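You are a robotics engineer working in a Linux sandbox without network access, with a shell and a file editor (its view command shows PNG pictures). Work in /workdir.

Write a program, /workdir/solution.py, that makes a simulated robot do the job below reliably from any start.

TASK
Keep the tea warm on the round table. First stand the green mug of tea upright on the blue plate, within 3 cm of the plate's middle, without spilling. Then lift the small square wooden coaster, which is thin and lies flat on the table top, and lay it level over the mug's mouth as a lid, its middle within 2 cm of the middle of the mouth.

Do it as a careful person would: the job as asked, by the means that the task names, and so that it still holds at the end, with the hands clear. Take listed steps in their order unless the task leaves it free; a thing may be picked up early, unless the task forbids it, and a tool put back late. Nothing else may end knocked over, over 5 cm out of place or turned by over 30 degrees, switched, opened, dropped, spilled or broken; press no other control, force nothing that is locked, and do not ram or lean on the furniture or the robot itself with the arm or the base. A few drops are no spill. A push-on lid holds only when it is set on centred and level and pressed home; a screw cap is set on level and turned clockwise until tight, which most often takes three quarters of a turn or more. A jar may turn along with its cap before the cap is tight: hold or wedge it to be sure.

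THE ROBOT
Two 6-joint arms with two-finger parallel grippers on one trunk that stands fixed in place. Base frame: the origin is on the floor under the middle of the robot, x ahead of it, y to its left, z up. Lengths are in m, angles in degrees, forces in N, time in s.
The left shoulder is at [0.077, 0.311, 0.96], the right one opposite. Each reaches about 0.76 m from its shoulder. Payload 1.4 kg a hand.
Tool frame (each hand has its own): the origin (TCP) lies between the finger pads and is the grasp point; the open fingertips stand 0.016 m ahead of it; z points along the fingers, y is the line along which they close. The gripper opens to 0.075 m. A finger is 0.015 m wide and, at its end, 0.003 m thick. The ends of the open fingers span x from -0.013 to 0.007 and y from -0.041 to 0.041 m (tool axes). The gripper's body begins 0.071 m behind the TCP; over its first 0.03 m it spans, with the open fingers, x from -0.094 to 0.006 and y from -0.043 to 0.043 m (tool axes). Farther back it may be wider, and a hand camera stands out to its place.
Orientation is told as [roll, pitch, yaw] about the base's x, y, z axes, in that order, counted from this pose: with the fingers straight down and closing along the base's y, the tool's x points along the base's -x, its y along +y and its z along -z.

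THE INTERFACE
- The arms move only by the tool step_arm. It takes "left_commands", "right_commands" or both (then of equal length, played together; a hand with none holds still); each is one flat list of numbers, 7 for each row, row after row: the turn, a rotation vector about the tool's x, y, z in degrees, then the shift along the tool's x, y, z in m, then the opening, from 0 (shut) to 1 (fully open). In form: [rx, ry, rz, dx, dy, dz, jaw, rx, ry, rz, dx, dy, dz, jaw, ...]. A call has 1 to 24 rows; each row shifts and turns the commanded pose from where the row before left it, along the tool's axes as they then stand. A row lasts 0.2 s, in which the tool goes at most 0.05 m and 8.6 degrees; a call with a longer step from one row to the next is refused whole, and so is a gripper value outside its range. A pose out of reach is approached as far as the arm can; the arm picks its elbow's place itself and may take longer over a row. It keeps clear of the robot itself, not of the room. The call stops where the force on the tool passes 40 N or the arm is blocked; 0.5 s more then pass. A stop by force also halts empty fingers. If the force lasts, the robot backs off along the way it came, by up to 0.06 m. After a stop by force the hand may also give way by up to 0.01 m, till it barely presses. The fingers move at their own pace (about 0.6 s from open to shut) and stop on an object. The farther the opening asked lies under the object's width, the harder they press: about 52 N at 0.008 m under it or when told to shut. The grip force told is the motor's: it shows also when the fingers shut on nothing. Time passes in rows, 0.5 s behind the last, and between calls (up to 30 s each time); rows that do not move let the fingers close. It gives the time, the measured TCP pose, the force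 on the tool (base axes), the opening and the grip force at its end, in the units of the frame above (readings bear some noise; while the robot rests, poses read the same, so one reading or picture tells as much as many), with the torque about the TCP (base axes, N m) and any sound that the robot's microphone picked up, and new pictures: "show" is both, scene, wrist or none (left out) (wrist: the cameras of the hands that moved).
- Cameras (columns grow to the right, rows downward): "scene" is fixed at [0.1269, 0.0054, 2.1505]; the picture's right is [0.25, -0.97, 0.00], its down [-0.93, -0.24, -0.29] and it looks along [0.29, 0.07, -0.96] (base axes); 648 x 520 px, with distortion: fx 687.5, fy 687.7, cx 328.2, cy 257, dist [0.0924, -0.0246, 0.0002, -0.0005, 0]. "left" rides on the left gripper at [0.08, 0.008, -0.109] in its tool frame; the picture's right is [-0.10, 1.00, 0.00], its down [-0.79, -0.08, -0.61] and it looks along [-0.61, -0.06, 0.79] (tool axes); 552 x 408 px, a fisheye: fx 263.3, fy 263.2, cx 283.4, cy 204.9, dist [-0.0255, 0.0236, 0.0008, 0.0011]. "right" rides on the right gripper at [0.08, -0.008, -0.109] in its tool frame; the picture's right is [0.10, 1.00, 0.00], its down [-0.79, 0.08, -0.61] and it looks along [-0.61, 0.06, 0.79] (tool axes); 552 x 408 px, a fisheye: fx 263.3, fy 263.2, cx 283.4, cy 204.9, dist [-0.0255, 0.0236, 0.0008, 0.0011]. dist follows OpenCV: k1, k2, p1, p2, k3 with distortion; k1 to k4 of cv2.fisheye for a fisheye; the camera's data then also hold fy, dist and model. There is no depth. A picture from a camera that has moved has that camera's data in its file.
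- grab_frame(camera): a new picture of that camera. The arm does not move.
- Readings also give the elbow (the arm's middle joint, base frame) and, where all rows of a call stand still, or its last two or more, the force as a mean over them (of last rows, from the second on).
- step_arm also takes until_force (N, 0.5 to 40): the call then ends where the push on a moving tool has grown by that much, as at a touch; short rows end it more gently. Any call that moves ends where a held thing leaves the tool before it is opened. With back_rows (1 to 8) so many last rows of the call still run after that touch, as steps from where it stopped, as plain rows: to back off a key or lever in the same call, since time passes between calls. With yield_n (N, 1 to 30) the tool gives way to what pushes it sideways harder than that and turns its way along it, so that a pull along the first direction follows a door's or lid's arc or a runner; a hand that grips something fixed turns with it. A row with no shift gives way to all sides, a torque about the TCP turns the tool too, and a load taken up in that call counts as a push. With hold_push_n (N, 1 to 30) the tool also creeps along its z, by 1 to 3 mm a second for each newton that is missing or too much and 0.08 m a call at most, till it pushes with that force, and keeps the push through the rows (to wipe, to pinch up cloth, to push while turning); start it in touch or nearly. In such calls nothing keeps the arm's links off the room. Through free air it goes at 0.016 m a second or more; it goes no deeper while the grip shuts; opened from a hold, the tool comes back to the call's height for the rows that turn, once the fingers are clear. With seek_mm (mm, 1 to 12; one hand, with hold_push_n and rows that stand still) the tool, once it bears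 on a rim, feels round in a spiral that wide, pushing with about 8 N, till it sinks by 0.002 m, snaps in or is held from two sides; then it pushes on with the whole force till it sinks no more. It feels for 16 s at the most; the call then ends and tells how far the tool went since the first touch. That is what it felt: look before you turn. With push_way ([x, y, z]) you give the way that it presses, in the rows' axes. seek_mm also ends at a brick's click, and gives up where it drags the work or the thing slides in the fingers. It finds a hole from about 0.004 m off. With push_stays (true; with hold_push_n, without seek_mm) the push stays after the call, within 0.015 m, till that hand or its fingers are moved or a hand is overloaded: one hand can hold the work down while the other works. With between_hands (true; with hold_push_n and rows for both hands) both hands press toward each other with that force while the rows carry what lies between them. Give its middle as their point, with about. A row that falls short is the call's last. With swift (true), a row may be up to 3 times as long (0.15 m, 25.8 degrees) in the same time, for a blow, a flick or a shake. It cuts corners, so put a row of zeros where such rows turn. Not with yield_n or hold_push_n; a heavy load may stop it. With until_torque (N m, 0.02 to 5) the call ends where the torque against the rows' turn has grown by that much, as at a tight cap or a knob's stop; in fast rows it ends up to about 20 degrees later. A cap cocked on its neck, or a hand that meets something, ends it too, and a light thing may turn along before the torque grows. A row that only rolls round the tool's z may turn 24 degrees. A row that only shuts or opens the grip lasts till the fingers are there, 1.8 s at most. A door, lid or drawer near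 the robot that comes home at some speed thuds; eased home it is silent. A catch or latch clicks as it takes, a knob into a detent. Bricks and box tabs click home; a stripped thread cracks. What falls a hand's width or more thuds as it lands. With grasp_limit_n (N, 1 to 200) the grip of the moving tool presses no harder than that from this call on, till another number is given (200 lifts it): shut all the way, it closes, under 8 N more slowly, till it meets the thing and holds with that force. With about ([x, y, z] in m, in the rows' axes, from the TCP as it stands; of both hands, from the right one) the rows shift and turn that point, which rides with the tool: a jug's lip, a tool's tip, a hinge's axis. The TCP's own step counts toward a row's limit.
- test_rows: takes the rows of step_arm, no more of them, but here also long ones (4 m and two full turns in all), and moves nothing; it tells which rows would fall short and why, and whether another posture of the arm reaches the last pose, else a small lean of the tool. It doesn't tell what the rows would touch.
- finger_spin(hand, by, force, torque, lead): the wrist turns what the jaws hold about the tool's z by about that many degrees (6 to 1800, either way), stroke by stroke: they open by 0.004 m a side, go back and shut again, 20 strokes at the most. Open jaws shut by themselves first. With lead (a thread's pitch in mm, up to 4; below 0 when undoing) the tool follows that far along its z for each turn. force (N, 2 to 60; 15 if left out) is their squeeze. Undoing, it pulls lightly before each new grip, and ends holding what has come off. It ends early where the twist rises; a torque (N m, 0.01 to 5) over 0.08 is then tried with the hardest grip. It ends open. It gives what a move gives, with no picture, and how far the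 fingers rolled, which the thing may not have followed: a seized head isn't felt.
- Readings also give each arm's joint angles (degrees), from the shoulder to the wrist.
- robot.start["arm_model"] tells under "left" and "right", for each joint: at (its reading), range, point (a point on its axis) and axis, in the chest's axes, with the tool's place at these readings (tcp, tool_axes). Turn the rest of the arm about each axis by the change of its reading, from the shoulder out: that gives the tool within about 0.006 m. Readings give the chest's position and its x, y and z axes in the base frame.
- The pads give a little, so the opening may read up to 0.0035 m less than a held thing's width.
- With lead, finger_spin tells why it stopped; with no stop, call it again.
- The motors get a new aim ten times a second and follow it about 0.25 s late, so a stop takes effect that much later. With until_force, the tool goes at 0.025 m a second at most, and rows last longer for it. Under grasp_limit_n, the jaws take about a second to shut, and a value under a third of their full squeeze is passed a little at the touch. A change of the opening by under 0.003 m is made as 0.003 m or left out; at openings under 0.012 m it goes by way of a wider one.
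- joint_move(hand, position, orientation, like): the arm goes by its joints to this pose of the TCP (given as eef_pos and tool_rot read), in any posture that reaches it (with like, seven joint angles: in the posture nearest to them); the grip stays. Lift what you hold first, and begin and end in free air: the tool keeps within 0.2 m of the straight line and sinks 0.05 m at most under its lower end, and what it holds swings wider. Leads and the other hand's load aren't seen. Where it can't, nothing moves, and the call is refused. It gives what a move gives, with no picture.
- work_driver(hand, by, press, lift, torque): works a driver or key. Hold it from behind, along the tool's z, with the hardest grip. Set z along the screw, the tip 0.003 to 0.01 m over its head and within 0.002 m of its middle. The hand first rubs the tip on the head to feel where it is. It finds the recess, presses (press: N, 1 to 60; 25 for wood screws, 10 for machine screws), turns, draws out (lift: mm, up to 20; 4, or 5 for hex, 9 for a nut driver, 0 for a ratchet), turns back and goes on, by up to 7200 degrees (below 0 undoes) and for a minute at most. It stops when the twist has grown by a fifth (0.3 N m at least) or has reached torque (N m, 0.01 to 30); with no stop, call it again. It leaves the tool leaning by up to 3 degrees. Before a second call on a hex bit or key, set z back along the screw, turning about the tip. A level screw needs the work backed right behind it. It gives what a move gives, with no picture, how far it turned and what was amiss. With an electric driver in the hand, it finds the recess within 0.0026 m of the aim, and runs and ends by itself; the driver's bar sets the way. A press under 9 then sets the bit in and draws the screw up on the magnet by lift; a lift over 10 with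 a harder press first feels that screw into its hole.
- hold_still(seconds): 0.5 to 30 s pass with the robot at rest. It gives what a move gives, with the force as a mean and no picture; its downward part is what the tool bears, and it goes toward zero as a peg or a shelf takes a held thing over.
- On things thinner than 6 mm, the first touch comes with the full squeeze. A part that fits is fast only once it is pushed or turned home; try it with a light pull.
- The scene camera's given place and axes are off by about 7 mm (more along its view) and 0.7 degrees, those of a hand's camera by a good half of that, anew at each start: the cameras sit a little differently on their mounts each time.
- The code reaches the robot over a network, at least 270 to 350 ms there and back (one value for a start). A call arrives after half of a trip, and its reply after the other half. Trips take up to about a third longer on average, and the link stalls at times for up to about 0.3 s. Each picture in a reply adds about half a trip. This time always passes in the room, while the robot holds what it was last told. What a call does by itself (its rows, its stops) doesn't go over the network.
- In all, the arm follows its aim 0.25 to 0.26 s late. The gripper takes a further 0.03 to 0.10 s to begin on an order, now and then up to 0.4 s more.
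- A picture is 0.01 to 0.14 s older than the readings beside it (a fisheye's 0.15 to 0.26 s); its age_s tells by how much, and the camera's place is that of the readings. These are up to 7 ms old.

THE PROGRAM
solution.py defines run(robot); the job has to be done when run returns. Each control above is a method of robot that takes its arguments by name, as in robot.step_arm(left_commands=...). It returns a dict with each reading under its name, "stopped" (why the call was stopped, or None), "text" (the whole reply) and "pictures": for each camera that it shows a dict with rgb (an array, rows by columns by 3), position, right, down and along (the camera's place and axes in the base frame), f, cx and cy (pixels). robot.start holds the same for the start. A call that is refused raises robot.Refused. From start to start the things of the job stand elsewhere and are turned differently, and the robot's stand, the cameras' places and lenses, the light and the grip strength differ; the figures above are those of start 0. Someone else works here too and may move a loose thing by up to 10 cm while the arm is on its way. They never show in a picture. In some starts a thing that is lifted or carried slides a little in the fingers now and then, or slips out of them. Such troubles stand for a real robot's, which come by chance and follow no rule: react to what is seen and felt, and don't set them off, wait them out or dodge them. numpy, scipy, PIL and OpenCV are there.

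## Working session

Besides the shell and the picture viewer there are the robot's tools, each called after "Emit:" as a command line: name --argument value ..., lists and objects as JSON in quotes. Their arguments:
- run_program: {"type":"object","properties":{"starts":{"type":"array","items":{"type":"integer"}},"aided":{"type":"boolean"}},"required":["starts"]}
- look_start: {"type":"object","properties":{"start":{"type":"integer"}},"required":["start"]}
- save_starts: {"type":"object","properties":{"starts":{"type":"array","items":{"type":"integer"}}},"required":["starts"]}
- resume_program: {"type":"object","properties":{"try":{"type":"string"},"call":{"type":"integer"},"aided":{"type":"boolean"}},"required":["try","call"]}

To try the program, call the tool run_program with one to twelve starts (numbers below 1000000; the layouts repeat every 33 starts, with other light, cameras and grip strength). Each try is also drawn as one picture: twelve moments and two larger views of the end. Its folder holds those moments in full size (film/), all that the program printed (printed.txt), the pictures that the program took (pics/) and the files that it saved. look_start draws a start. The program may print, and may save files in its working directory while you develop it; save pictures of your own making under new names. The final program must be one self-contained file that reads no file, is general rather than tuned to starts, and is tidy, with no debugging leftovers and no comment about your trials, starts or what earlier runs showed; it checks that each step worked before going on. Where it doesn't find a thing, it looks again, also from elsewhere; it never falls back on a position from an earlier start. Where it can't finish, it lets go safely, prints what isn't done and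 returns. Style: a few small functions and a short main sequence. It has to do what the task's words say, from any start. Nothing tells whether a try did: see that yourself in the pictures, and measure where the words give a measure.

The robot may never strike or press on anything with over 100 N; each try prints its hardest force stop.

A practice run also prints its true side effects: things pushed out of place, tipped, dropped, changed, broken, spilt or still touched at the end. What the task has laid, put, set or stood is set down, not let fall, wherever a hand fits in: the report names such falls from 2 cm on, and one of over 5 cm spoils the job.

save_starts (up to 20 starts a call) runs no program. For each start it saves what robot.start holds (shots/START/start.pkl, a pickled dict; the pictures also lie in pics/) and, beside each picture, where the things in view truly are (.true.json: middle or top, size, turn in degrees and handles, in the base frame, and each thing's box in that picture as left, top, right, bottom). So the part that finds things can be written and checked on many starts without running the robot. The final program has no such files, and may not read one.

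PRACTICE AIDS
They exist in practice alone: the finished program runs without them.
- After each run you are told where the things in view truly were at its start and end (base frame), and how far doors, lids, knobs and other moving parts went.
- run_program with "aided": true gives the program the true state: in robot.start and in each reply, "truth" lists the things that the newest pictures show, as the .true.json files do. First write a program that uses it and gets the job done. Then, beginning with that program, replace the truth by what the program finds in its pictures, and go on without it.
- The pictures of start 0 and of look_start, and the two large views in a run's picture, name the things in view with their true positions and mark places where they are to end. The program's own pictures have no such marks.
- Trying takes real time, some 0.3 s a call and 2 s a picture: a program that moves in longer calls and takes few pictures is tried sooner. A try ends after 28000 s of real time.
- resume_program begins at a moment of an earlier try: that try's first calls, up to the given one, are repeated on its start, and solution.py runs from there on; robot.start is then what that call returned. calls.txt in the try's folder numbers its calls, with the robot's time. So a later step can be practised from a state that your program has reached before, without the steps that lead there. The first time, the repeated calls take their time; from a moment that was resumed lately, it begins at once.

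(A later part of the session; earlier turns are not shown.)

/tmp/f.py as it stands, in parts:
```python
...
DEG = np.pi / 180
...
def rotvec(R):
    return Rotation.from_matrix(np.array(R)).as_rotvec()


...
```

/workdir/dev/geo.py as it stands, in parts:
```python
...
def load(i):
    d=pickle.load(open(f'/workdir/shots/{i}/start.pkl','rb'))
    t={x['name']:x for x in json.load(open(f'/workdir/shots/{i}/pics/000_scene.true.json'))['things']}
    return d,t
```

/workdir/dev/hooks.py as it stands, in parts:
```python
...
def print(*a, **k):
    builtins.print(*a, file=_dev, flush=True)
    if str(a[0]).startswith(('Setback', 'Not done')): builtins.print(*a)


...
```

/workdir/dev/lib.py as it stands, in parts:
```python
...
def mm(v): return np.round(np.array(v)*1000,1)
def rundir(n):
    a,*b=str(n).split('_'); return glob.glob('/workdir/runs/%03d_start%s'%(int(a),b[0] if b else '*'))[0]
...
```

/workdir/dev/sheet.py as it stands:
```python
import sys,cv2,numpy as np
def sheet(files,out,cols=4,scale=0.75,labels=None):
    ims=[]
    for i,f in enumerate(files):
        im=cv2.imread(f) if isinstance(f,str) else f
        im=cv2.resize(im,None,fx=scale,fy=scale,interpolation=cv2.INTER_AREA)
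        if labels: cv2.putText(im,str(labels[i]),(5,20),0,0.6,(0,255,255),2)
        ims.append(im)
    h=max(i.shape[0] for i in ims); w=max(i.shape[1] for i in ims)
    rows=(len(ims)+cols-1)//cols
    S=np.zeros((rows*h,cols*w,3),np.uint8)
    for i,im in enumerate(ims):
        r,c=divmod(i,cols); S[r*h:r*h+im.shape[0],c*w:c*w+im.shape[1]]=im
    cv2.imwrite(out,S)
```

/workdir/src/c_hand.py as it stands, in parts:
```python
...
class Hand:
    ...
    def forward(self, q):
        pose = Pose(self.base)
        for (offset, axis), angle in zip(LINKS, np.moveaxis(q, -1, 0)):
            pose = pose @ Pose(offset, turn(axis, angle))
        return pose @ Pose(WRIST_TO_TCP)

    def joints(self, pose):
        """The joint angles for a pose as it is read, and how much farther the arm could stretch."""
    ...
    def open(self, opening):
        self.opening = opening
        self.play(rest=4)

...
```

```bash
cd /workdir; cat > dev/t46.py <<'E'
from lib import *
n=sys.argv[1]; lo,hi=int(sys.argv[2]),int(sys.argv[3])
M=pickle.load(open(rundir(n)+'/moves.pkl','rb'))
class H(Hand):
    def __init__(s,side): s.base=np.array([0.06,0.3*(1 if side=='left' else -1),0.96])
for m in M:
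    if lo<=m['n']<=hi:
        h=H(m['side']); A,B=h.forward(m['a1']-m['brace']),h.forward(m['m1'])
        print(m['n'],m['side'][0],m['who'][:8].ljust(8),'aim',m['a1']/DEG,'meas',m['m1']/DEG,'dp',mm(B.p-A.p),'dR',rotvec(B.R@A.R.T)/DEG,'slack',mm(h.joints(h.forward(m['a1']))[1]), 'brace',m['brace'][1:4]/DEG)
E
cd dev; python3 t46.py 39_260 60 130; sed -n 66,72p ../runs/039_start260/calls.txt | cut -c1-400; sed -n 108,114p ../runs/039_start260/calls.txt | cut -c1-400
```

```text
60 r view     aim [ 34.9  50.3 -35.3 123.4   0.8   2.1] meas [ 34.8  49.5 -35.3 123.7   0.8   2. ] dp [ 0.5 -1.6  7. ] dR [ 0.2 -0.4 -0.1] slack 32.6 brace [-0. -0. -0.]
61 r drive    aim [ 35.1  57.2 -37.2 117.4   0.7   2. ] meas [ 35.1  56.3 -36.3 117.7   0.7   2. ] dp [-2.2 -2.3  3.4] dR [-0.1  0.2 -0.1] slack 29.6 brace [-0. -0. -0.]
62 r view     aim [ 35.1  57.2 -37.2 117.4   0.7   2. ] meas [ 35.1  56.3 -36.4 117.7   0.7   2. ] dp [-2.1 -2.3  3.5] dR [-0.1  0.2 -0.1] slack 29.6 brace [-0. -0. -0.]
63 r pinch    aim [ 35.1  57.2 -37.2 117.4   0.7   2. ] meas [ 35.1  56.4 -36.9 117.9   0.9   2.3] dp [-1.5 -0.9  5.2] dR [ 0.3  0.2 -0.1] slack 29.6 brace [-0. -0. -0.]
64 r pinch    aim [ 35.1  56.4 -36.9 117.9   0.9   2.3] meas [ 35.   56.5 -37.1 118.    1.    2.3] dp [ 0.4 -0.3  0.5] dR [ 0.1  0.  -0. ] slack 30.1 brace [-0. -0. -0.]
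65 r drive    aim [ 35.1  54.5 -38.  115.    0.4   1.8] meas [ 35.1  56.3 -37.1 118.    0.9   2.2] dp [1.7 1.7 2.2] dR [ 0.3 -0.4  0.2] slack 28.5 brace [-1.6 -1.4 -3.1]
66 r drive    aim [ 39.9  63.7 -59.5 131.9 -12.3  -1.9] meas [ 39.8  63.7 -56.8 132.4 -10.5  -0.8] dp [ 3.3  3.6 11.1] dR [ 1.8 -1.3  0.1] slack 5.5 brace [-1.6 -1.3 -2.5]
67 r view     aim [ 39.9  63.7 -59.5 131.9 -12.3  -1.9] meas [ 39.8  63.5 -56.6 132.9 -10.4  -0.8] dp [ 1.4  2.4 11. ] dR [ 1.6 -0.9  0.2] slack 5.5 brace [-1.6 -1.3 -2.5]
68 r drive    aim [ 39.3  73.  -78.3 142.5 -11.   -0.7] meas [ 39.5  69.2 -68.3 138.7  -9.9  -0. ] dp [ 3.8  5.7 14.9] dR [ 1.6 -2.3  0.2] slack 0.1 brace [-1.6 -1.2 -2.4]
69 r view     aim [ 39.3  73.  -78.3 142.5 -11.   -0.7] meas [ 39.6  69.5 -65.2 139.1  -9.8   0.1] dp [-5.5  0.2 -8.9] dR [-0.7  0.8  0.3] slack 0.1 brace [-1.6 -1.2 -2.4]
70 r drive    aim [ 38.8  74.6 -80.8 144.8  -9.6  -0.9] meas [ 39.2  69.3 -65.1 139.4  -8.4   0.2] dp [-4.   3.  -2.6] dR [0.3 0.1 0.2] slack 0.4 brace [-1.6 -1.2 -2.3]
71 r view     aim [ 38.8  74.6 -80.8 144.8  -9.6  -0.9] meas [ 39.2  69.2 -64.8 139.3  -8.4   0.2] dp [-4.   2.9 -2.8] dR [0.3 0.1 0.2] slack 0.4 brace [-1.6 -1.2 -2.3]
72 r drive    aim [ 38.8  75.6 -80.8 145.4 -10.7  -1.1] meas [ 39.4  68.6 -63.3 138.9  -8.5   0.2] dp [-5.9  7.   5.5] dR [ 1.5 -0.1  0.7] slack 0.4 brace [-1.6 -1.2 -2.1]
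73 r view     aim [ 38.8  75.6 -80.8 145.4 -10.7  -1.1] meas [ 39.3  68.7 -63.7 139.   -8.5   0.2] dp [-4.8  6.3  6.1] dR [ 1.5 -0.2  0.6] slack 0.4 brace [-1.6 -1.2 -2.1]
74 r drive    aim [ 38.8  75.7 -80.8 145.5 -11.1  -1.2] meas [ 39.2  68.6 -63.3 138.9  -8.5   0.2] dp [-5.4  6.8  6.9] dR [1.9 0.  0.6] slack 0.4 brace [-1.6 -1.2 -2.1]
75 r view     aim [ 38.8  75.7 -80.8 145.5 -11.1  -1.2] meas [ 39.2  68.6 -63.5 139.   -8.5   0.2] dp [-5.3  6.8  7. ] dR [1.9 0.  0.6] slack 0.4 brace [-1.6 -1.2 -2.1]
76 r drive    aim [ 38.7  75.7 -80.8 145.6 -11.3  -1.3] meas [ 39.2  68.6 -63.4 138.9  -8.5   0.2] dp [-6.2  8.7  6.9] dR [2.1 0.  0.9] slack 0.4 brace [-1.6 -1.2 -2.1]
77 r view     aim [ 38.7  75.7 -80.8 145.6 -11.3  -1.3] meas [ 39.2  68.5 -63.2 138.8  -8.5   0.1] dp [-6.2  8.5  6.9] dR [2.1 0.  0.9] slack 0.4 brace [-1.6 -1.2 -2.1]
78 r drive    aim [ 38.8  68.7 -66.  138.8 -10.7  -1. ] meas [ 39.2  68.6 -63.4 138.9  -8.4   0.2] dp [-0.1  9.7 11.4] dR [ 2.2 -1.1  0.6] slack 2.1 brace [-1.6 -1.2 -2. ]
79 r drive    aim [ 38.8  70.1 -64.8 140.6  -9.6  -0.4] meas [ 39.2  67.7 -61.3 138.2  -8.3   0.3] dp [-3.9  8.2  6.8] dR [ 1.9 -0.1  0.6] slack 2.6 brace [-0. -0. -0.]
80 r view     aim [ 38.8  70.1 -64.8 140.6  -9.6  -0.4] meas [ 39.2  67.7 -61.4 138.3  -8.3   0.3] dp [-3.9  8.2  6.9] dR [ 1.9 -0.1  0.6] slack 2.6 brace [-0. -0. -0.]
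81 r let_go   aim [ 39.2  67.7 -61.4 138.3  -8.3   0.3] meas [ 39.5  66.5 -59.  137.1  -8.    0.5] dp [-3.1  2.   0.3] dR [0.3 0.1 0.2] slack 4.3 brace [-0. -0. -0.]
82 r let_go   aim [ 39.2  67.7 -61.4 138.3  -8.3   0.3] meas [ 39.4  66.5 -57.9 137.4  -8.1   0.5] dp [-6.1 -2.3 -6.8] dR [-0.6  1.2  0.1] slack 4.3 brace [-0. -0. -0.]
83 r drive    aim [ 39.8  65.4 -71.2 150.7  -8.7   0.8] meas [ 39.9  61.7 -64.8 146.9  -7.7   1.1] dp [-1.7  3.1  5.4] dR [ 1.5 -0.3  0.3] slack 0.5 brace [-0. -0. -0.]
84 r drive    aim [-33.1  -6.8   8.7 155.3  28.4 -44.1] meas [-32.7  -5.1   6.  156.8  27.5 -44.5] dp [ 4.  -3.2  3.7] dR [-0.7  0.8  0.5] slack 135.3 brace [-0. -0. -0.]
86 r drive    aim [ 36.   38.6 -28.3 125.   -0.9   3.9] meas [ 36.1  39.  -27.9 125.9   0.3   4.5] dp [-6.5  1.5 -8. ] dR [0.1 2.1 0.5] slack 44.5 brace [-0. -0. -0.]
87 r view     aim [ 36.   38.6 -28.3 125.   -0.9   3.9] meas [ 36.1  38.9 -27.8 125.8   0.4   4.4] dp [-6.   1.2 -7.8] dR [0.1 2.  0.5] slack 44.5 brace [-0. -0. -0.]
88 r view     aim [ 36.   38.6 -28.3 125.   -0.9   3.9] meas [ 36.1  38.9 -27.9 125.7   0.4   4.4] dp [-6.1  1.8 -7.3] dR [0.2 1.9 0.6] slack 44.5 brace [-0. -0. -0.]
89 r drive    aim [ 35.7  40.1 -26.6 123.9  -0.2   3.7] meas [ 36.1  40.4 -26.2 124.6   0.8   4.3] dp [-7.8  3.3 -7.1] dR [0.1 1.9 0.6] slack 47.7 brace [-0. -0. -0.]
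90 r view     aim [ 35.7  40.1 -26.6 123.9  -0.2   3.7] meas [ 36.   40.4 -26.  124.3   0.8   4.3] dp [-6.6  3.  -7.5] dR [0.2 1.7 0.5] slack 47.7 brace [-0. -0. -0.]
91 r drive    aim [ 35.7  44.5 -25.  118.9  -0.3   3.6] meas [ 36.   44.1 -24.5 119.4   0.9   4.1] dp [-6.7  2.9 -0.3] dR [0.6 1.2 0.7] slack 50.8 brace [-0. -0. -0.]
92 r view     aim [ 35.7  44.5 -25.  118.9  -0.3   3.6] meas [ 36.   44.1 -24.5 119.4   0.7   4.1] dp [-7.   3.2 -0.2] dR [0.6 1.2 0.6] slack 50.8 brace [-0. -0. -0.]
93 r drive    aim [ 35.7  43.8 -26.2 118.8  -1.2   3.1] meas [ 36.   44.  -24.8 119.3   0.    4. ] dp [-10.2   1.8 -12. ] dR [0.1 2.5 0.5] slack 48.5 brace [-0. -0. -0.]
94 r view     aim [ 35.7  43.8 -26.2 118.8  -1.2   3.1] meas [ 36.   44.  -24.8 119.3   0.    4. ] dp [-10.2   1.9 -11.9] dR [0.1 2.5 0.5] slack 48.5 brace [-0. -0. -0.]
95 r drive    aim [ 35.6  51.3 -26.9 112.5  -1.2   3. ] meas [ 36.1  50.6 -25.3 113.   -0.1   3.9] dp [-11.8   2.1  -5.6] dR [0.2 2.1 0.5] slack 47.0 brace [-0. -0. -0.]
96 r view     aim [ 35.6  51.3 -26.9 112.5  -1.2   3. ] meas [ 36.1  50.5 -25.1 112.8  -0.2   3.9] dp [-11.8   2.2  -5.5] dR [0.2 2.  0.5] slack 47.0 brace [-0. -0. -0.]
97 r drive    aim [ 35.7  51.5 -27.5 113.1  -1.8   2.8] meas [ 36.   50.7 -25.5 112.9  -0.2   3.6] dp [-10.6   3.4  -4. ] dR [0.9 1.7 0.8] slack 46.0 brace [-0. -0. -0.]
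98 r view     aim [ 35.7  51.5 -27.5 113.1  -1.8   2.8] meas [ 36.   50.7 -25.6 112.9  -0.1   3.6] dp [-10.5   3.4  -3.9] dR [0.9 1.8 0.9] slack 46.0 brace [-0. -0. -0.]
99 r pinch    aim [ 35.7  51.5 -27.5 113.1  -1.8   2.8] meas [ 36.1  51.1 -26.5 113.8  -0.6   3.8] dp [-9.9  3.5 -3.7] dR [0.6 1.9 0.5] slack 46.0 brace [-0. -0. -0.]
100 r pinch    aim [ 36.1  51.1 -26.5 113.8  -0.6   3.8] meas [ 36.3  51.2 -26.7 113.9  -0.3   4.2] dp [-1.6  2.8  0.3] dR [0.4 0.2 0.1] slack 47.8 brace [-0. -0. -0.]
101 r drive    aim [ 36.   49.2 -27.6 111.2  -1.3   3.2] meas [ 36.2  50.9 -26.4 113.7  -0.5   4.1] dp [-0.9  4.3  0.6] dR [ 0.7 -0.   0.1] slack 45.8 brace [-1.6 -1.3 -2.9]
102 r drive    aim [ 40.3  50.3 -32.8 116.6 -11.3   0.8] meas [ 40.5  51.5 -29.9 118.7  -8.7   2.8] dp [-7.4  3.7 -5.8] dR [1.3 1.6 0.3] slack 36.7 brace [-1.5 -1.3 -2.7]
103 r view     aim [ 40.3  50.3 -32.8 116.6 -11.3   0.8] meas [ 40.5  51.5 -29.9 118.7  -8.6   2.8] dp [-7.7  4.2 -6. ] dR [1.3 1.6 0.4] slack 36.7 brace [-1.5 -1.3 -2.7]
104 r drive    aim [ 39.4  53.5 -39.5 121.6  -9.6   1. ] meas [ 40.   54.9 -37.7 123.9  -7.7   2.6] dp [-6.2  6.6 -2.4] dR [0.9 0.8 0.4] slack 26.3 brace [-1.6 -1.3 -2.6]
105 r view     aim [ 39.4  53.5 -39.5 121.6  -9.6   1. ] meas [ 40.   54.8 -37.5 123.7  -7.7   2.6] dp [-6.1  6.6 -2.2] dR [0.9 0.7 0.4] slack 26.3 brace [-1.6 -1.3 -2.6]
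106 r drive    aim [ 39.1  53.9 -40.7 122.2 -10.3   1.3] meas [ 39.5  54.9 -38.  124.4  -7.7   2.6] dp [-7.2  5.3 -2.2] dR [1.  1.1 0.9] slack 24.7 brace [-1.6 -1.3 -2.6]
107 r view     aim [ 39.1  53.9 -40.7 122.2 -10.3   1.3] meas [ 39.4  55.  -38.2 124.4  -7.7   2.6] dp [-7.   5.4 -2.1] dR [1.  1.1 0.9] slack 24.7 brace [-1.6 -1.3 -2.6]
108 r drive    aim [ 19.2  59.5 -51.3 126.6   4.5  -1.1] meas [ 19.5  60.5 -47.5 127.8   5.1  -0.1] dp [-3.9  3.8 -6.1] dR [0.5 0.5 0.1] slack 12.2 brace [-1.6 -1.3 -2.8]
109 r view     aim [ 19.2  59.5 -51.3 126.6   4.5  -1.1] meas [ 19.5  60.4 -47.4 127.7   5.1  -0. ] dp [-3.5  3.3 -5.6] dR [0.5 0.4 0. ] slack 12.2 brace [-1.6 -1.3 -2.8]
110 r drive    aim [ 18.8  68.6 -70.9 139.7   4.1  -2.2] meas [ 19.3  66.3 -63.7 137.    5.1  -1.4] dp [ 4.7  9.5 15.2] dR [ 1.8 -2.9  0.7] slack 0.6 brace [-1.6 -1.3 -2.7]
111 r view     aim [ 18.8  68.6 -70.9 139.7   4.1  -2.2] meas [ 19.3  65.7 -64.1 135.7   5.1  -1.4] dp [10.6 11.9 27.2] dR [ 2.5 -5.1  0.6] slack 0.6 brace [-1.6 -1.3 -2.7]
112 r drive    aim [ 18.6  71.4 -80.9 142.2   4.1  -1.9] meas [ 19.2  66.7 -60.7 136.4   5.3  -0.9] dp [-12.9   5.6 -33.6] dR [-0.3  3.8  0.8] slack 0.4 brace [-1.7 -1.3 -3.1]
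113 r view     aim [ 18.6  71.4 -80.9 142.2   4.1  -1.9] meas [ 19.2  66.5 -61.4 136.6   5.3  -0.9] dp [-11.4   6.2 -27.1] dR [-0.1  3.1  0.8] slack 0.4 brace [-1.7 -1.3 -3.1]
114 r drive    aim [ 18.6  75.7 -80.8 146.9   3.9  -2.2] meas [ 19.3  67.1 -61.6 137.1   5.4  -1.1] dp [ 4.7 13.3 18.4] dR [ 2.5 -3.5  0.8] slack 0.4 brace [-1.6 -1.2 -2.3]
115 r view     aim [ 18.6  75.7 -80.8 146.9   3.9  -2.2] meas [ 19.3  67.2 -60.8 136.9   5.3  -1. ] dp [ 2.8 12.8 12.9] dR [ 2.3 -2.8  0.7] slack 0.4 brace [-1.6 -1.2 -2.3]
116 r drive    aim [ 18.5  76.1 -80.8 146.9   3.9  -2. ] meas [ 19.3  67.3 -61.  137.2   5.3  -1.1] dp [ 2.7 13.5 16.6] dR [ 2.2 -3.1  0.9] slack 0.4 brace [-1.6 -1.2 -2.2]
117 r view     aim [ 18.5  76.1 -80.8 146.9   3.9  -2. ] meas [ 19.3  67.1 -60.5 136.8   5.3  -1.1] dp [ 2.8 13.5 16.7] dR [ 2.3 -3.2  0.9] slack 0.4 brace [-1.6 -1.2 -2.2]
118 r drive    aim [ 18.4  76.1 -80.8 146.9   3.8  -2.1] meas [ 19.2  67.3 -60.9 137.2   5.3  -1.1] dp [ 2.  14.2 16.1] dR [ 2.3 -3.   1. ] slack 0.4 brace [-1.6 -1.2 -2.2]
119 r view     aim [ 18.4  76.1 -80.8 146.9   3.8  -2.1] meas [ 19.3  67.2 -60.8 137.    5.3  -1.1] dp [ 2.5 14.6 17. ] dR [ 2.3 -3.1  1. ] slack 0.4 brace [-1.6 -1.2 -2.2]
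120 r drive    aim [ 18.7  67.2 -63.2 136.3   4.   -2. ] meas [ 19.3  66.3 -57.8 135.4   5.3  -1.1] dp [-1.  10.2  6.3] dR [ 1.5 -1.2  0.9] slack 3.3 brace [-1.6 -1.3 -2.4]
121 r drive    aim [ 18.6  70.5 -62.9 139.1   4.2  -1.6] meas [ 19.4  64.9 -55.5 133.4   5.3  -0.9] dp [ 1.2 13.2 23.3] dR [ 2.4 -3.2  0.9] slack 3.5 brace [-0. -0. -0.]
122 r view     aim [ 18.6  70.5 -62.9 139.1   4.2  -1.6] meas [ 19.3  65.1 -55.6 133.7   5.4  -1. ] dp [ 0.5 12.  21.1] dR [ 2.3 -2.8  0.9] slack 3.5 brace [-0. -0. -0.]
123 r let_go   aim [ 19.3  65.1 -55.6 133.7   5.4  -1. ] meas [ 19.7  62.8 -51.2 131.2   5.4  -0.7] dp [-3.7  2.9  0.8] dR [ 0.3 -0.3  0.1] slack 8.3 brace [-0. -0. -0.]
124 r let_go   aim [ 19.3  65.1 -55.6 133.7   5.4  -1. ] meas [ 19.7  62.9 -50.  131.1   5.9  -0.7] dp [-8.4  2.8 -6.9] dR [0.3 1.  0.4] slack 8.3 brace [-0. -0. -0.]
125 r drive    aim [ 18.9  58.  -59.3 143.1   5.6  -1.4] meas [ 19.4  58.8 -54.8 142.    6.4  -0.8] dp [-11.2   4.  -32.9] dR [-0.4  4.3  0.4] slack 5.6 brace [-0. -0. -0.]
126 r drive    aim [-34.   -6.1   9.1 153.8  28.  -45.6] meas [-32.5  -3.6   6.5 156.7  25.3 -45.5] dp [-0.1  0.5 -3.5] dR [-0.5  3.7  0.5] slack 136.7 brace [-0. -0. -0.]
128 r drive    aim [  0.1  50.5 -40.2 136.5   1.    3.4] meas [  0.3  51.6 -37.9 136.8   1.5   3. ] dp [-11.4   3.6 -25.7] dR [0.2 3.8 0.8] slack 25.3 brace [-0. -0. -0.]
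129 r view     aim [  0.1  50.5 -40.2 136.5   1.    3.4] meas [  0.4  51.6 -37.8 136.8   1.5   3. ] dp [-11.4   4.9 -25.9] dR [0.2 3.8 0.9] slack 25.3 brace [-0. -0. -0.]
130 r drive    aim [ -0.2  57.8 -34.7 122.8  -0.2   2. ] meas [  0.3  57.6 -30.5 122.8   0.1   2.1] dp [-19.7   6.4 -23.1] dR [0.3 4.  0.7] slack 33.5 brace [-0. -0. -0.]
66 123.4 s step_arm
67 124.7 s step_arm
68 126.3 s step_arm
69 128.1 s step_arm
70 129.5 s step_arm
71 130.7 s step_arm
72 132.3 s step_arm
108 194.0 s step_arm
109 195.2 s step_arm
110 196.8 s step_arm
111 198.1 s step_arm
112 200.2 s step_arm
113 201.4 s step_arm
114 203.5 s step_arm
```

```bash
cd /workdir; cat > dev/t47.py <<'E'
from lib import *
class H(Hand):
    def __init__(s,side): s.base=np.array([0.06,0.3*(1 if side=='left' else -1),0.96])
rows=[]
for f in sorted(glob.glob('/workdir/runs/0[2-9]*/moves.pkl')):
    M=pickle.load(open(f,'rb'))
    for side in ('left','right'):
        h=H(side); ms=[m for m in M if m['side']==side]
        if not ms or 'aims' not in ms[0]: continue
        worst=1; ref=None; prev=None
        for m in ms:
            if len(m['aims']):
                aims=np.reshape(m['aims'],(-1,6)); sl=h.joints(h.forward(aims))[1].min()
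                if sl<worst: worst,wn=sl,m['n']
            A,B=h.forward(m['a1']),h.forward(m['m1'])
            if len(m['aims']) and np.linalg.norm(A.p-[0.33,0.43*(1 if side=='left' else -1),1.03])<0.03:
                d=np.r_[mm(B.p-A.p),rotvec(B.R@A.R.T)/DEG]
                if prev is not None: rows.append((worst*1000,f.split('/')[-2],side,wn,d,prev))
                prev=d; worst=1
rows.sort(key=lambda r:r[0])
print(len(rows))
for r in rows[:70]: print('%.1f'%r[0],r[1],r[2][0],r[3],r[4],r[5])
D=np.array([r[4] for r in rows if r[0]>15]); print(D.mean(0),D.std(0),abs(D).max(0))
for r in rows:
    if r[0]>8 and (abs(r[4][3:]).max()>2.2 or abs(r[4][:3]).max()>9): print('odd %.1f'%r[0],r[1],r[2][0],r[3],r[4],r[5])
E
cd dev; python3 t47.py
```

```text
543
0.0 023_start30 r 218 [ 0.4  0.5  0.3 -0.5 -0.  -0.2] [ 0.6  0.3  2.6 -0.4 -0.3 -0.3]
0.0 024_start31 r 345 [-0.1 -1.1  1.1 -0.3  0.1 -0.3] [ 0.8 -0.4  1.4 -0.3 -0.1  0. ]
0.0 023_start30 r 84 [ 1.4 -0.4  3.2 -0.3 -0.1 -0.2] [ 0.9 -2.1  2.7 -0.5 -0.3 -0.4]
0.0 023_start30 r 154 [ 4.4 -1.8  0.8 -0.5 -0.2 -0. ] [ 0.5 -1.1 -0.8 -0.2  0.  -0.3]
0.0 023_start30 r 278 [ 1.5 -0.8  0.9 -0.4 -0.4 -0.1] [-1.7  0.4  0.6 -0.2 -0.  -0.1]
0.0 034_start3 l 216 [2.  0.  0.3 0.  0.3 0.2] [1.1 1.1 0.8 0.4 0.1 0.6]
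0.0 039_start260 r 84 [ 4.  -3.2  3.7 -0.7  0.8  0.5] [-0.  -1.1  0.3 -0.4  0.  -0.3]
0.0 039_start260 r 126 [-0.1  0.5 -3.5 -0.5  3.7  0.5] [ 4.  -3.2  3.7 -0.7  0.8  0.5]
0.0 036_start2 l 148 [ 1.1  0.9 -0.1 -0.1  0.2  0. ] [-0.2 -0.8 -1.   0.1 -0.1  0.2]
0.0 037_start19 r 18 [ 1.7 -1.3 -0.2 -0.5 -0.1 -0.2] [-1.4 -0.8  0.  -0.   0.3 -0. ]
0.0 024_start19 r 19 [-2.7 -0.5 -0.2 -0.5 -0.3 -0.2] [-1.9 -1.6  0.2  0.   0.4 -0.2]
0.0 026_start18 l 92 [ 1.5  0.8  0.6  0.6 -0.3  0.2] [ 1.2  0.9 -0.7  0.3 -0.1 -0.1]
0.1 026_start19 r 24 [ 1.2 -2.5 -0.1 -0.4 -0.2 -0. ] [-2.  -1.5 -0.1 -0.1  0.4 -0.3]
0.4 039_start260 r 49 [-0.  -1.1  0.3 -0.4  0.  -0.3] [-0.8 -0.9 -1.2 -0.3  0.4 -0.4]
2.7 037_start19 r 77 [ 1.2 -1.6  2.  -0.5 -0.1 -0.1] [ 1.7 -1.3 -0.2 -0.5 -0.1 -0.2]
4.0 026_start18 l 61 [ 1.2  0.9 -0.7  0.3 -0.1 -0.1] [-0.9 -0.1  0.5  0.1  0.1  0.2]
4.3 028_start130 r 53 [ 2.4  1.2  1.6 -0.6  0.2 -0.1] [ 1.5  0.  -0.9 -0.3  0.4 -0.2]
4.5 037_start108 r 48 [ 0.5 -0.5  1.7 -0.2 -0.2 -0. ] [ 0.3 -0.4  1.5 -0.6 -0.1 -0.2]
4.6 024_start17 l 95 [ 2.6  0.   1.1 -0.1 -0.3  0.2] [ 1.6  2.   0.5  0.4 -0.   0.2]
5.0 025_start31 r 78 [ 0.4 -1.4  1.2 -0.3  0.1 -0.1] [ 1.6 -0.3  0.9 -0.2 -0.  -0. ]
5.0 037_start182 r 50 [ 0.3 -2.   0.6 -0.5 -0.3 -0. ] [-0.1 -1.5 -0.5 -0.2  0.2 -0.2]
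5.1 037_start9 r 48 [ 1.3 -0.5  4.  -0.4 -0.4 -0.3] [-1.  -0.5  1.5 -0.4  0.1 -0.3]
5.2 037_start227 r 47 [ 2.3 -1.6  1.6 -0.3  0.2  0.1] [-2.2  0.1 -0.1 -0.   0.3 -0.2]
5.6 034_start3 l 265 [2.1 1.  1.5 0.3 0.3 0.2] [2.3 1.1 1.3 0.4 0.1 0.2]
6.0 024_start9 r 60 [ 2.2  0.3 -0.1 -0.1 -0.  -0.2] [-0.4  0.6  1.3 -0.3 -0.1  0. ]
6.5 034_start3 l 164 [1.6 1.6 1.3 0.4 0.3 0.3] [ 2.1  1.   2.6  0.5 -0.   0.2]
6.6 024_start25 l 31 [ 1.3  0.2 -1.   0.2  0.1  0.3] [-0.1 -0.   0.5  0.3  0.2  0.5]
6.7 033_start227 r 76 [ 0.8 -0.3 -1.  -0.2  0.  -0.1] [ 0.8 -1.1 -0.1 -0.6 -0.1 -0.2]
6.8 033_start227 r 57 [ 0.8 -1.1 -0.1 -0.6 -0.1 -0.2] [-1.3 -0.4 -0.4 -0.1  0.3 -0.3]
6.9 031_start182 l 109 [1.8 1.5 1.  0.3 0.  0.2] [ 1.8  2.4  0.8  0.4 -0.2  0.3]
7.0 037_start116 r 51 [-0.3 -1.3  0.  -0.4 -0.1 -0.4] [-0.1 -1.2  1.3 -0.4  0.2 -0.2]
7.3 029_start100 l 25 [-0.  -0.7 -0.9  0.2  0.1  0.2] [0.9 0.2 1.2 0.2 0.1 0.2]
7.6 037_start32 l 35 [-0.4  1.8  1.4  0.3 -0.2  0.2] [-2.   0.5 -0.3  0.2  0.1  0.3]
7.7 030_start141 r 84 [ 0.5 -0.2  1.5 -0.2 -0.1 -0.3] [ 0.6 -1.1 -0.4 -0.2  0.1  0. ]
8.1 036_start2 l 171 [-0.6 -0.1  0.6  0.1  0.   0. ] [ 1.1  0.9 -0.1 -0.1  0.2  0. ]
8.2 030_start105 l 33 [ 2.   1.4 -0.8  0.5 -0.   0.2] [-0.5 -1.5  0.5  0.4  0.2  0.4]
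8.6 030_start108 l 23 [ 1.2  1.1  1.5  0.2 -0.3  0.4] [-0.9  0.2  1.1  0.2  0.1  0.5]
8.6 020_start12 l 35 [ 0.7  0.3  2.   0.4 -0.1  0.2] [1.1 2.  1.2 0.4 0.1 0.2]
8.7 034_start3 l 190 [1.1 1.1 0.8 0.4 0.1 0.6] [1.6 1.6 1.3 0.4 0.3 0.3]
8.7 028_start112 l 34 [0.  0.9 0.6 0.5 0.1 0.2] [-0.9  0.1 -1.6  0.   0.5  0.1]
8.7 026_start25 l 27 [ 0.6  0.8  2.   0.6 -0.2  0.4] [-0.1  0.1  1.1  0.4 -0.1  0.2]
8.7 026_start9 r 52 [ 1.9  0.2  3.3 -0.4 -0.4 -0.3] [-1.   0.1  0.6 -0.2  0.1 -0.2]
9.0 036_start2 l 196 [ 0.5  0.3 -0.3  0.4 -0.  -0.1] [-0.6 -0.1  0.6  0.1  0.   0. ]
9.0 029_start122 l 25 [-0.8 -0.6  1.1  0.3 -0.1  0.3] [-1.5 -0.  -2.   0.1  0.5 -0.1]
9.2 026_start23 l 27 [-0.3  1.8  0.5  0.2 -0.1 -0. ] [ 0.1 -0.  -0.2  0.1  0.1 -0. ]
9.3 037_start221 l 25 [ 0.3  0.  -0.   0.3  0.4  0.3] [-0.7 -1.3  0.5  0.2  0.4  0.1]
9.3 033_start221 l 25 [ 0.9  0.7  2.1  0.4 -0.1  0.1] [-0.6 -0.9  1.6  0.2  0.  -0. ]
9.4 030_start128 r 51 [ 1.5 -2.   1.3 -0.4  0.3 -0.2] [ 0.5  0.4 -0.  -0.3  0.3 -0.2]
9.7 029_start124 l 29 [ 1.5 -0.   0.3  0.2  0.   0.2] [-0.2  1.  -1.3  0.2  0.4  0.4]
9.8 030_start131 l 33 [ 0.5  1.   1.8  0.5 -0.   0. ] [-0.9  0.7  0.6  0.3  0.4  0.3]
10.1 024_start23 l 27 [-1.1 -0.1  0.9  0.3  0.   0.2] [-0.2  0.2 -0.6  0.   0.2  0. ]
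10.4 030_start163 r 51 [ 0.5 -1.5  0.9 -0.5 -0.1  0.1] [-1.9  0.5  0.5 -0.   0.3 -0.3]
10.5 037_start18 l 35 [ 1.2 -0.5  1.7  0.2 -0.1  0. ] [-1.1  0.5 -1.2  0.1  0.4  0.3]
10.7 037_start141 r 52 [ 2.4 -1.   0.2 -0.4 -0.3  0.1] [ 0.6 -1.   0.4 -0.2 -0.1 -0.3]
10.7 031_start157 l 31 [ 1.9  1.6  0.8  0.1 -0.3  0.1] [ 0.2  0.5  2.1  0.1 -0.   0.2]
11.2 031_start144 l 27 [ 3.1 -0.5  1.   0.5 -0.5  0.2] [ 0.7  1.4  0.8  0.3 -0.2  0.3]
11.3 031_start174 r 52 [ 1.2 -0.1  1.7 -0.3 -0.4 -0.1] [ 0.7 -0.3  1.2 -0.2 -0.2 -0.2]
11.5 036_start2 l 98 [ 2.1  2.9 -2.2  0.2  0.2  0. ] [ 1.8  1.1  1.1  0.5 -0.   0.1]
11.7 031_start161 r 73 [ 1.4  0.9  1.5 -0.2  0.3 -0.3] [ 0.7 -0.   3.2 -0.6  0.2 -0.2]
11.8 031_start153 l 25 [1.  2.4 0.5 0.4 0.1 0.5] [-0.2  0.5  1.3  0.3  0.3  0.6]
11.9 026_start24 l 27 [ 0.9  1.6  1.2  0.3 -0.1  0.1] [ 2.  -0.3 -1.3  0.2  0.4  0.2]
11.9 031_start155 l 25 [ 0.3  0.  -0.4  0.2  0.3  0.4] [-0.3 -0.4 -0.6  0.2  0.4  0.2]
11.9 020_start9 r 71 [ 1.3 -0.5  1.8 -0.5  0.  -0.1] [-0.7  0.5  1.5 -0.2  0.1 -0.2]
12.1 037_start116 r 59 [ 3.4 -1.8  0.7 -0.4 -0.1 -0.4] [-0.3 -1.3  0.  -0.4 -0.1 -0.4]
12.1 025_start9 r 84 [ 1.7  1.1  0.5 -0.5 -0.4 -0.3] [-1.9 -0.2 -1.5 -0.1 -0.1 -0.1]
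12.2 029_start126 r 39 [ 1.1 -0.1  0.8 -0.4 -0.5 -0.4] [ 0.7 -1.7  2.6 -0.3 -0.3 -0. ]
12.4 030_start141 l 25 [ 1.9  2.4 -1.3  0.7 -0.1  0.6] [ 0.2  1.6  2.6  0.3 -0.1  0.3]
12.4 030_start108 r 54 [ 2.1 -0.2  1.4 -0.4 -0.3 -0.3] [ 0.3 -0.4  1.5 -0.6 -0.1 -0.2]
12.4 031_start151 r 25 [ 1.2 -1.9  0.5 -0.7 -0.1 -0.4] [-0.1 -0.3 -0.2 -0.1  0.3 -0.3]
12.6 031_start156 r 47 [ 1.4 -1.9 -0.8 -0.3 -0.1 -0.2] [-0.3  1.9  0.6 -0.6 -0.4 -0.2]
[0.6 0.4 0.3 0.1 0.2 0. ] [1.5 1.3 1.7 0.5 1.2 0.3] [14.2  4.8  7.2  2.   9.5  1.4]
odd 19.4 036_start24 l 208 [ 4.7 -1.1 -3.1  2.   7.1  1.4] [ 5.   3.3 -3.8  1.3  5.5  1.2]
odd 21.4 035_start24 l 208 [ 3.4 -0.3 -4.2  1.9  9.5  0.9] [-0.1  1.5 -0.6  1.2  6.1  0.6]
odd 24.7 036_start24 l 167 [ 5.   3.3 -3.8  1.3  5.5  1.2] [-0.6  2.3 -1.   1.4  5.2  1.1]
odd 24.7 039_start260 r 128 [-2.1  0.8 -4.3 -0.2  4.   0.3] [-0.1  0.5 -3.5 -0.5  3.7  0.5]
odd 30.8 036_start24 l 126 [-0.6  2.3 -1.   1.4  5.2  1.1] [ 3.   2.6 -2.2  1.1  2.6  0.5]
odd 33.0 035_start24 l 124 [ 1.6  2.  -3.4  1.1  6.1  0.4] [ 1.7  2.6 -0.2  0.7  1.8  0.4]
odd 35.7 035_start24 l 244 [ 4.  -0.1 -6.6  1.8  9.3  0.6] [ 0.3  1.5 -7.2  1.7  9.3  1. ]
odd 35.9 035_start24 l 165 [-0.1  1.5 -0.6  1.2  6.1  0.6] [ 1.6  2.  -3.4  1.1  6.1  0.4]
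odd 44.2 036_start24 l 228 [ 2.2  2.1 -6.7  1.7  7.1  1.4] [ 4.7 -1.1 -3.1  2.   7.1  1.4]
odd 45.4 036_start24 l 248 [ 2.5  2.7 -5.6  1.8  7.1  1.2] [ 2.2  2.1 -6.7  1.7  7.1  1.4]
odd 45.8 036_start24 l 50 [ 2.6  2.9 -2.5  1.   2.4  0.6] [-0.6  0.4  2.7  0.3 -0.3  0.1]
odd 46.8 036_start24 l 89 [ 3.   2.6 -2.2  1.1  2.6  0.5] [ 2.6  2.9 -2.5  1.   2.4  0.6]
odd 47.9 039_start260 r 162 [-1.1  0.9 -4.5 -0.5  3.7  0.3] [-2.1  0.8 -4.3 -0.2  4.   0.3]
odd 55.8 035_start24 l 228 [ 0.3  1.5 -7.2  1.7  9.3  1. ] [ 3.4 -0.3 -4.2  1.9  9.5  0.9]
odd 72.9 039_start260 r 224 [-0.2  2.3 -4.5 -0.1  3.6  0.3] [-1.1  0.9 -4.5 -0.5  3.7  0.3]
odd 80.8 023_start30 l 250 [-14.2   1.9  -4.1  -1.2   2.7   0.4] [-5.4 -0.3 -4.6 -1.2  1.9  0.5]
odd 83.5 039_start260 r 249 [-1.7  2.7 -5.2  0.1  3.7  0.5] [-0.2  2.3 -4.5 -0.1  3.6  0.3]
odd 102.4 036_start23 l 175 [ 2.1 -0.2 -0.3  1.3  2.5  0.3] [ 2.2 -0.9 -0.9  1.3  2.3  0.4]
odd 106.7 036_start23 l 122 [ 2.2 -0.9 -0.9  1.3  2.3  0.4] [ 2.6 -1.7 -1.1  1.1  2.1  0.3]
odd 108.7 036_start23 l 249 [ 2.3  0.1 -1.4  1.3  2.3  0.2] [ 1.9 -1.6 -2.4  1.1  2.5 -0.1]
odd 112.0 036_start23 l 200 [ 1.9 -1.6 -2.4  1.1  2.5 -0.1] [ 2.1 -0.2 -0.3  1.3  2.5  0.3]
```

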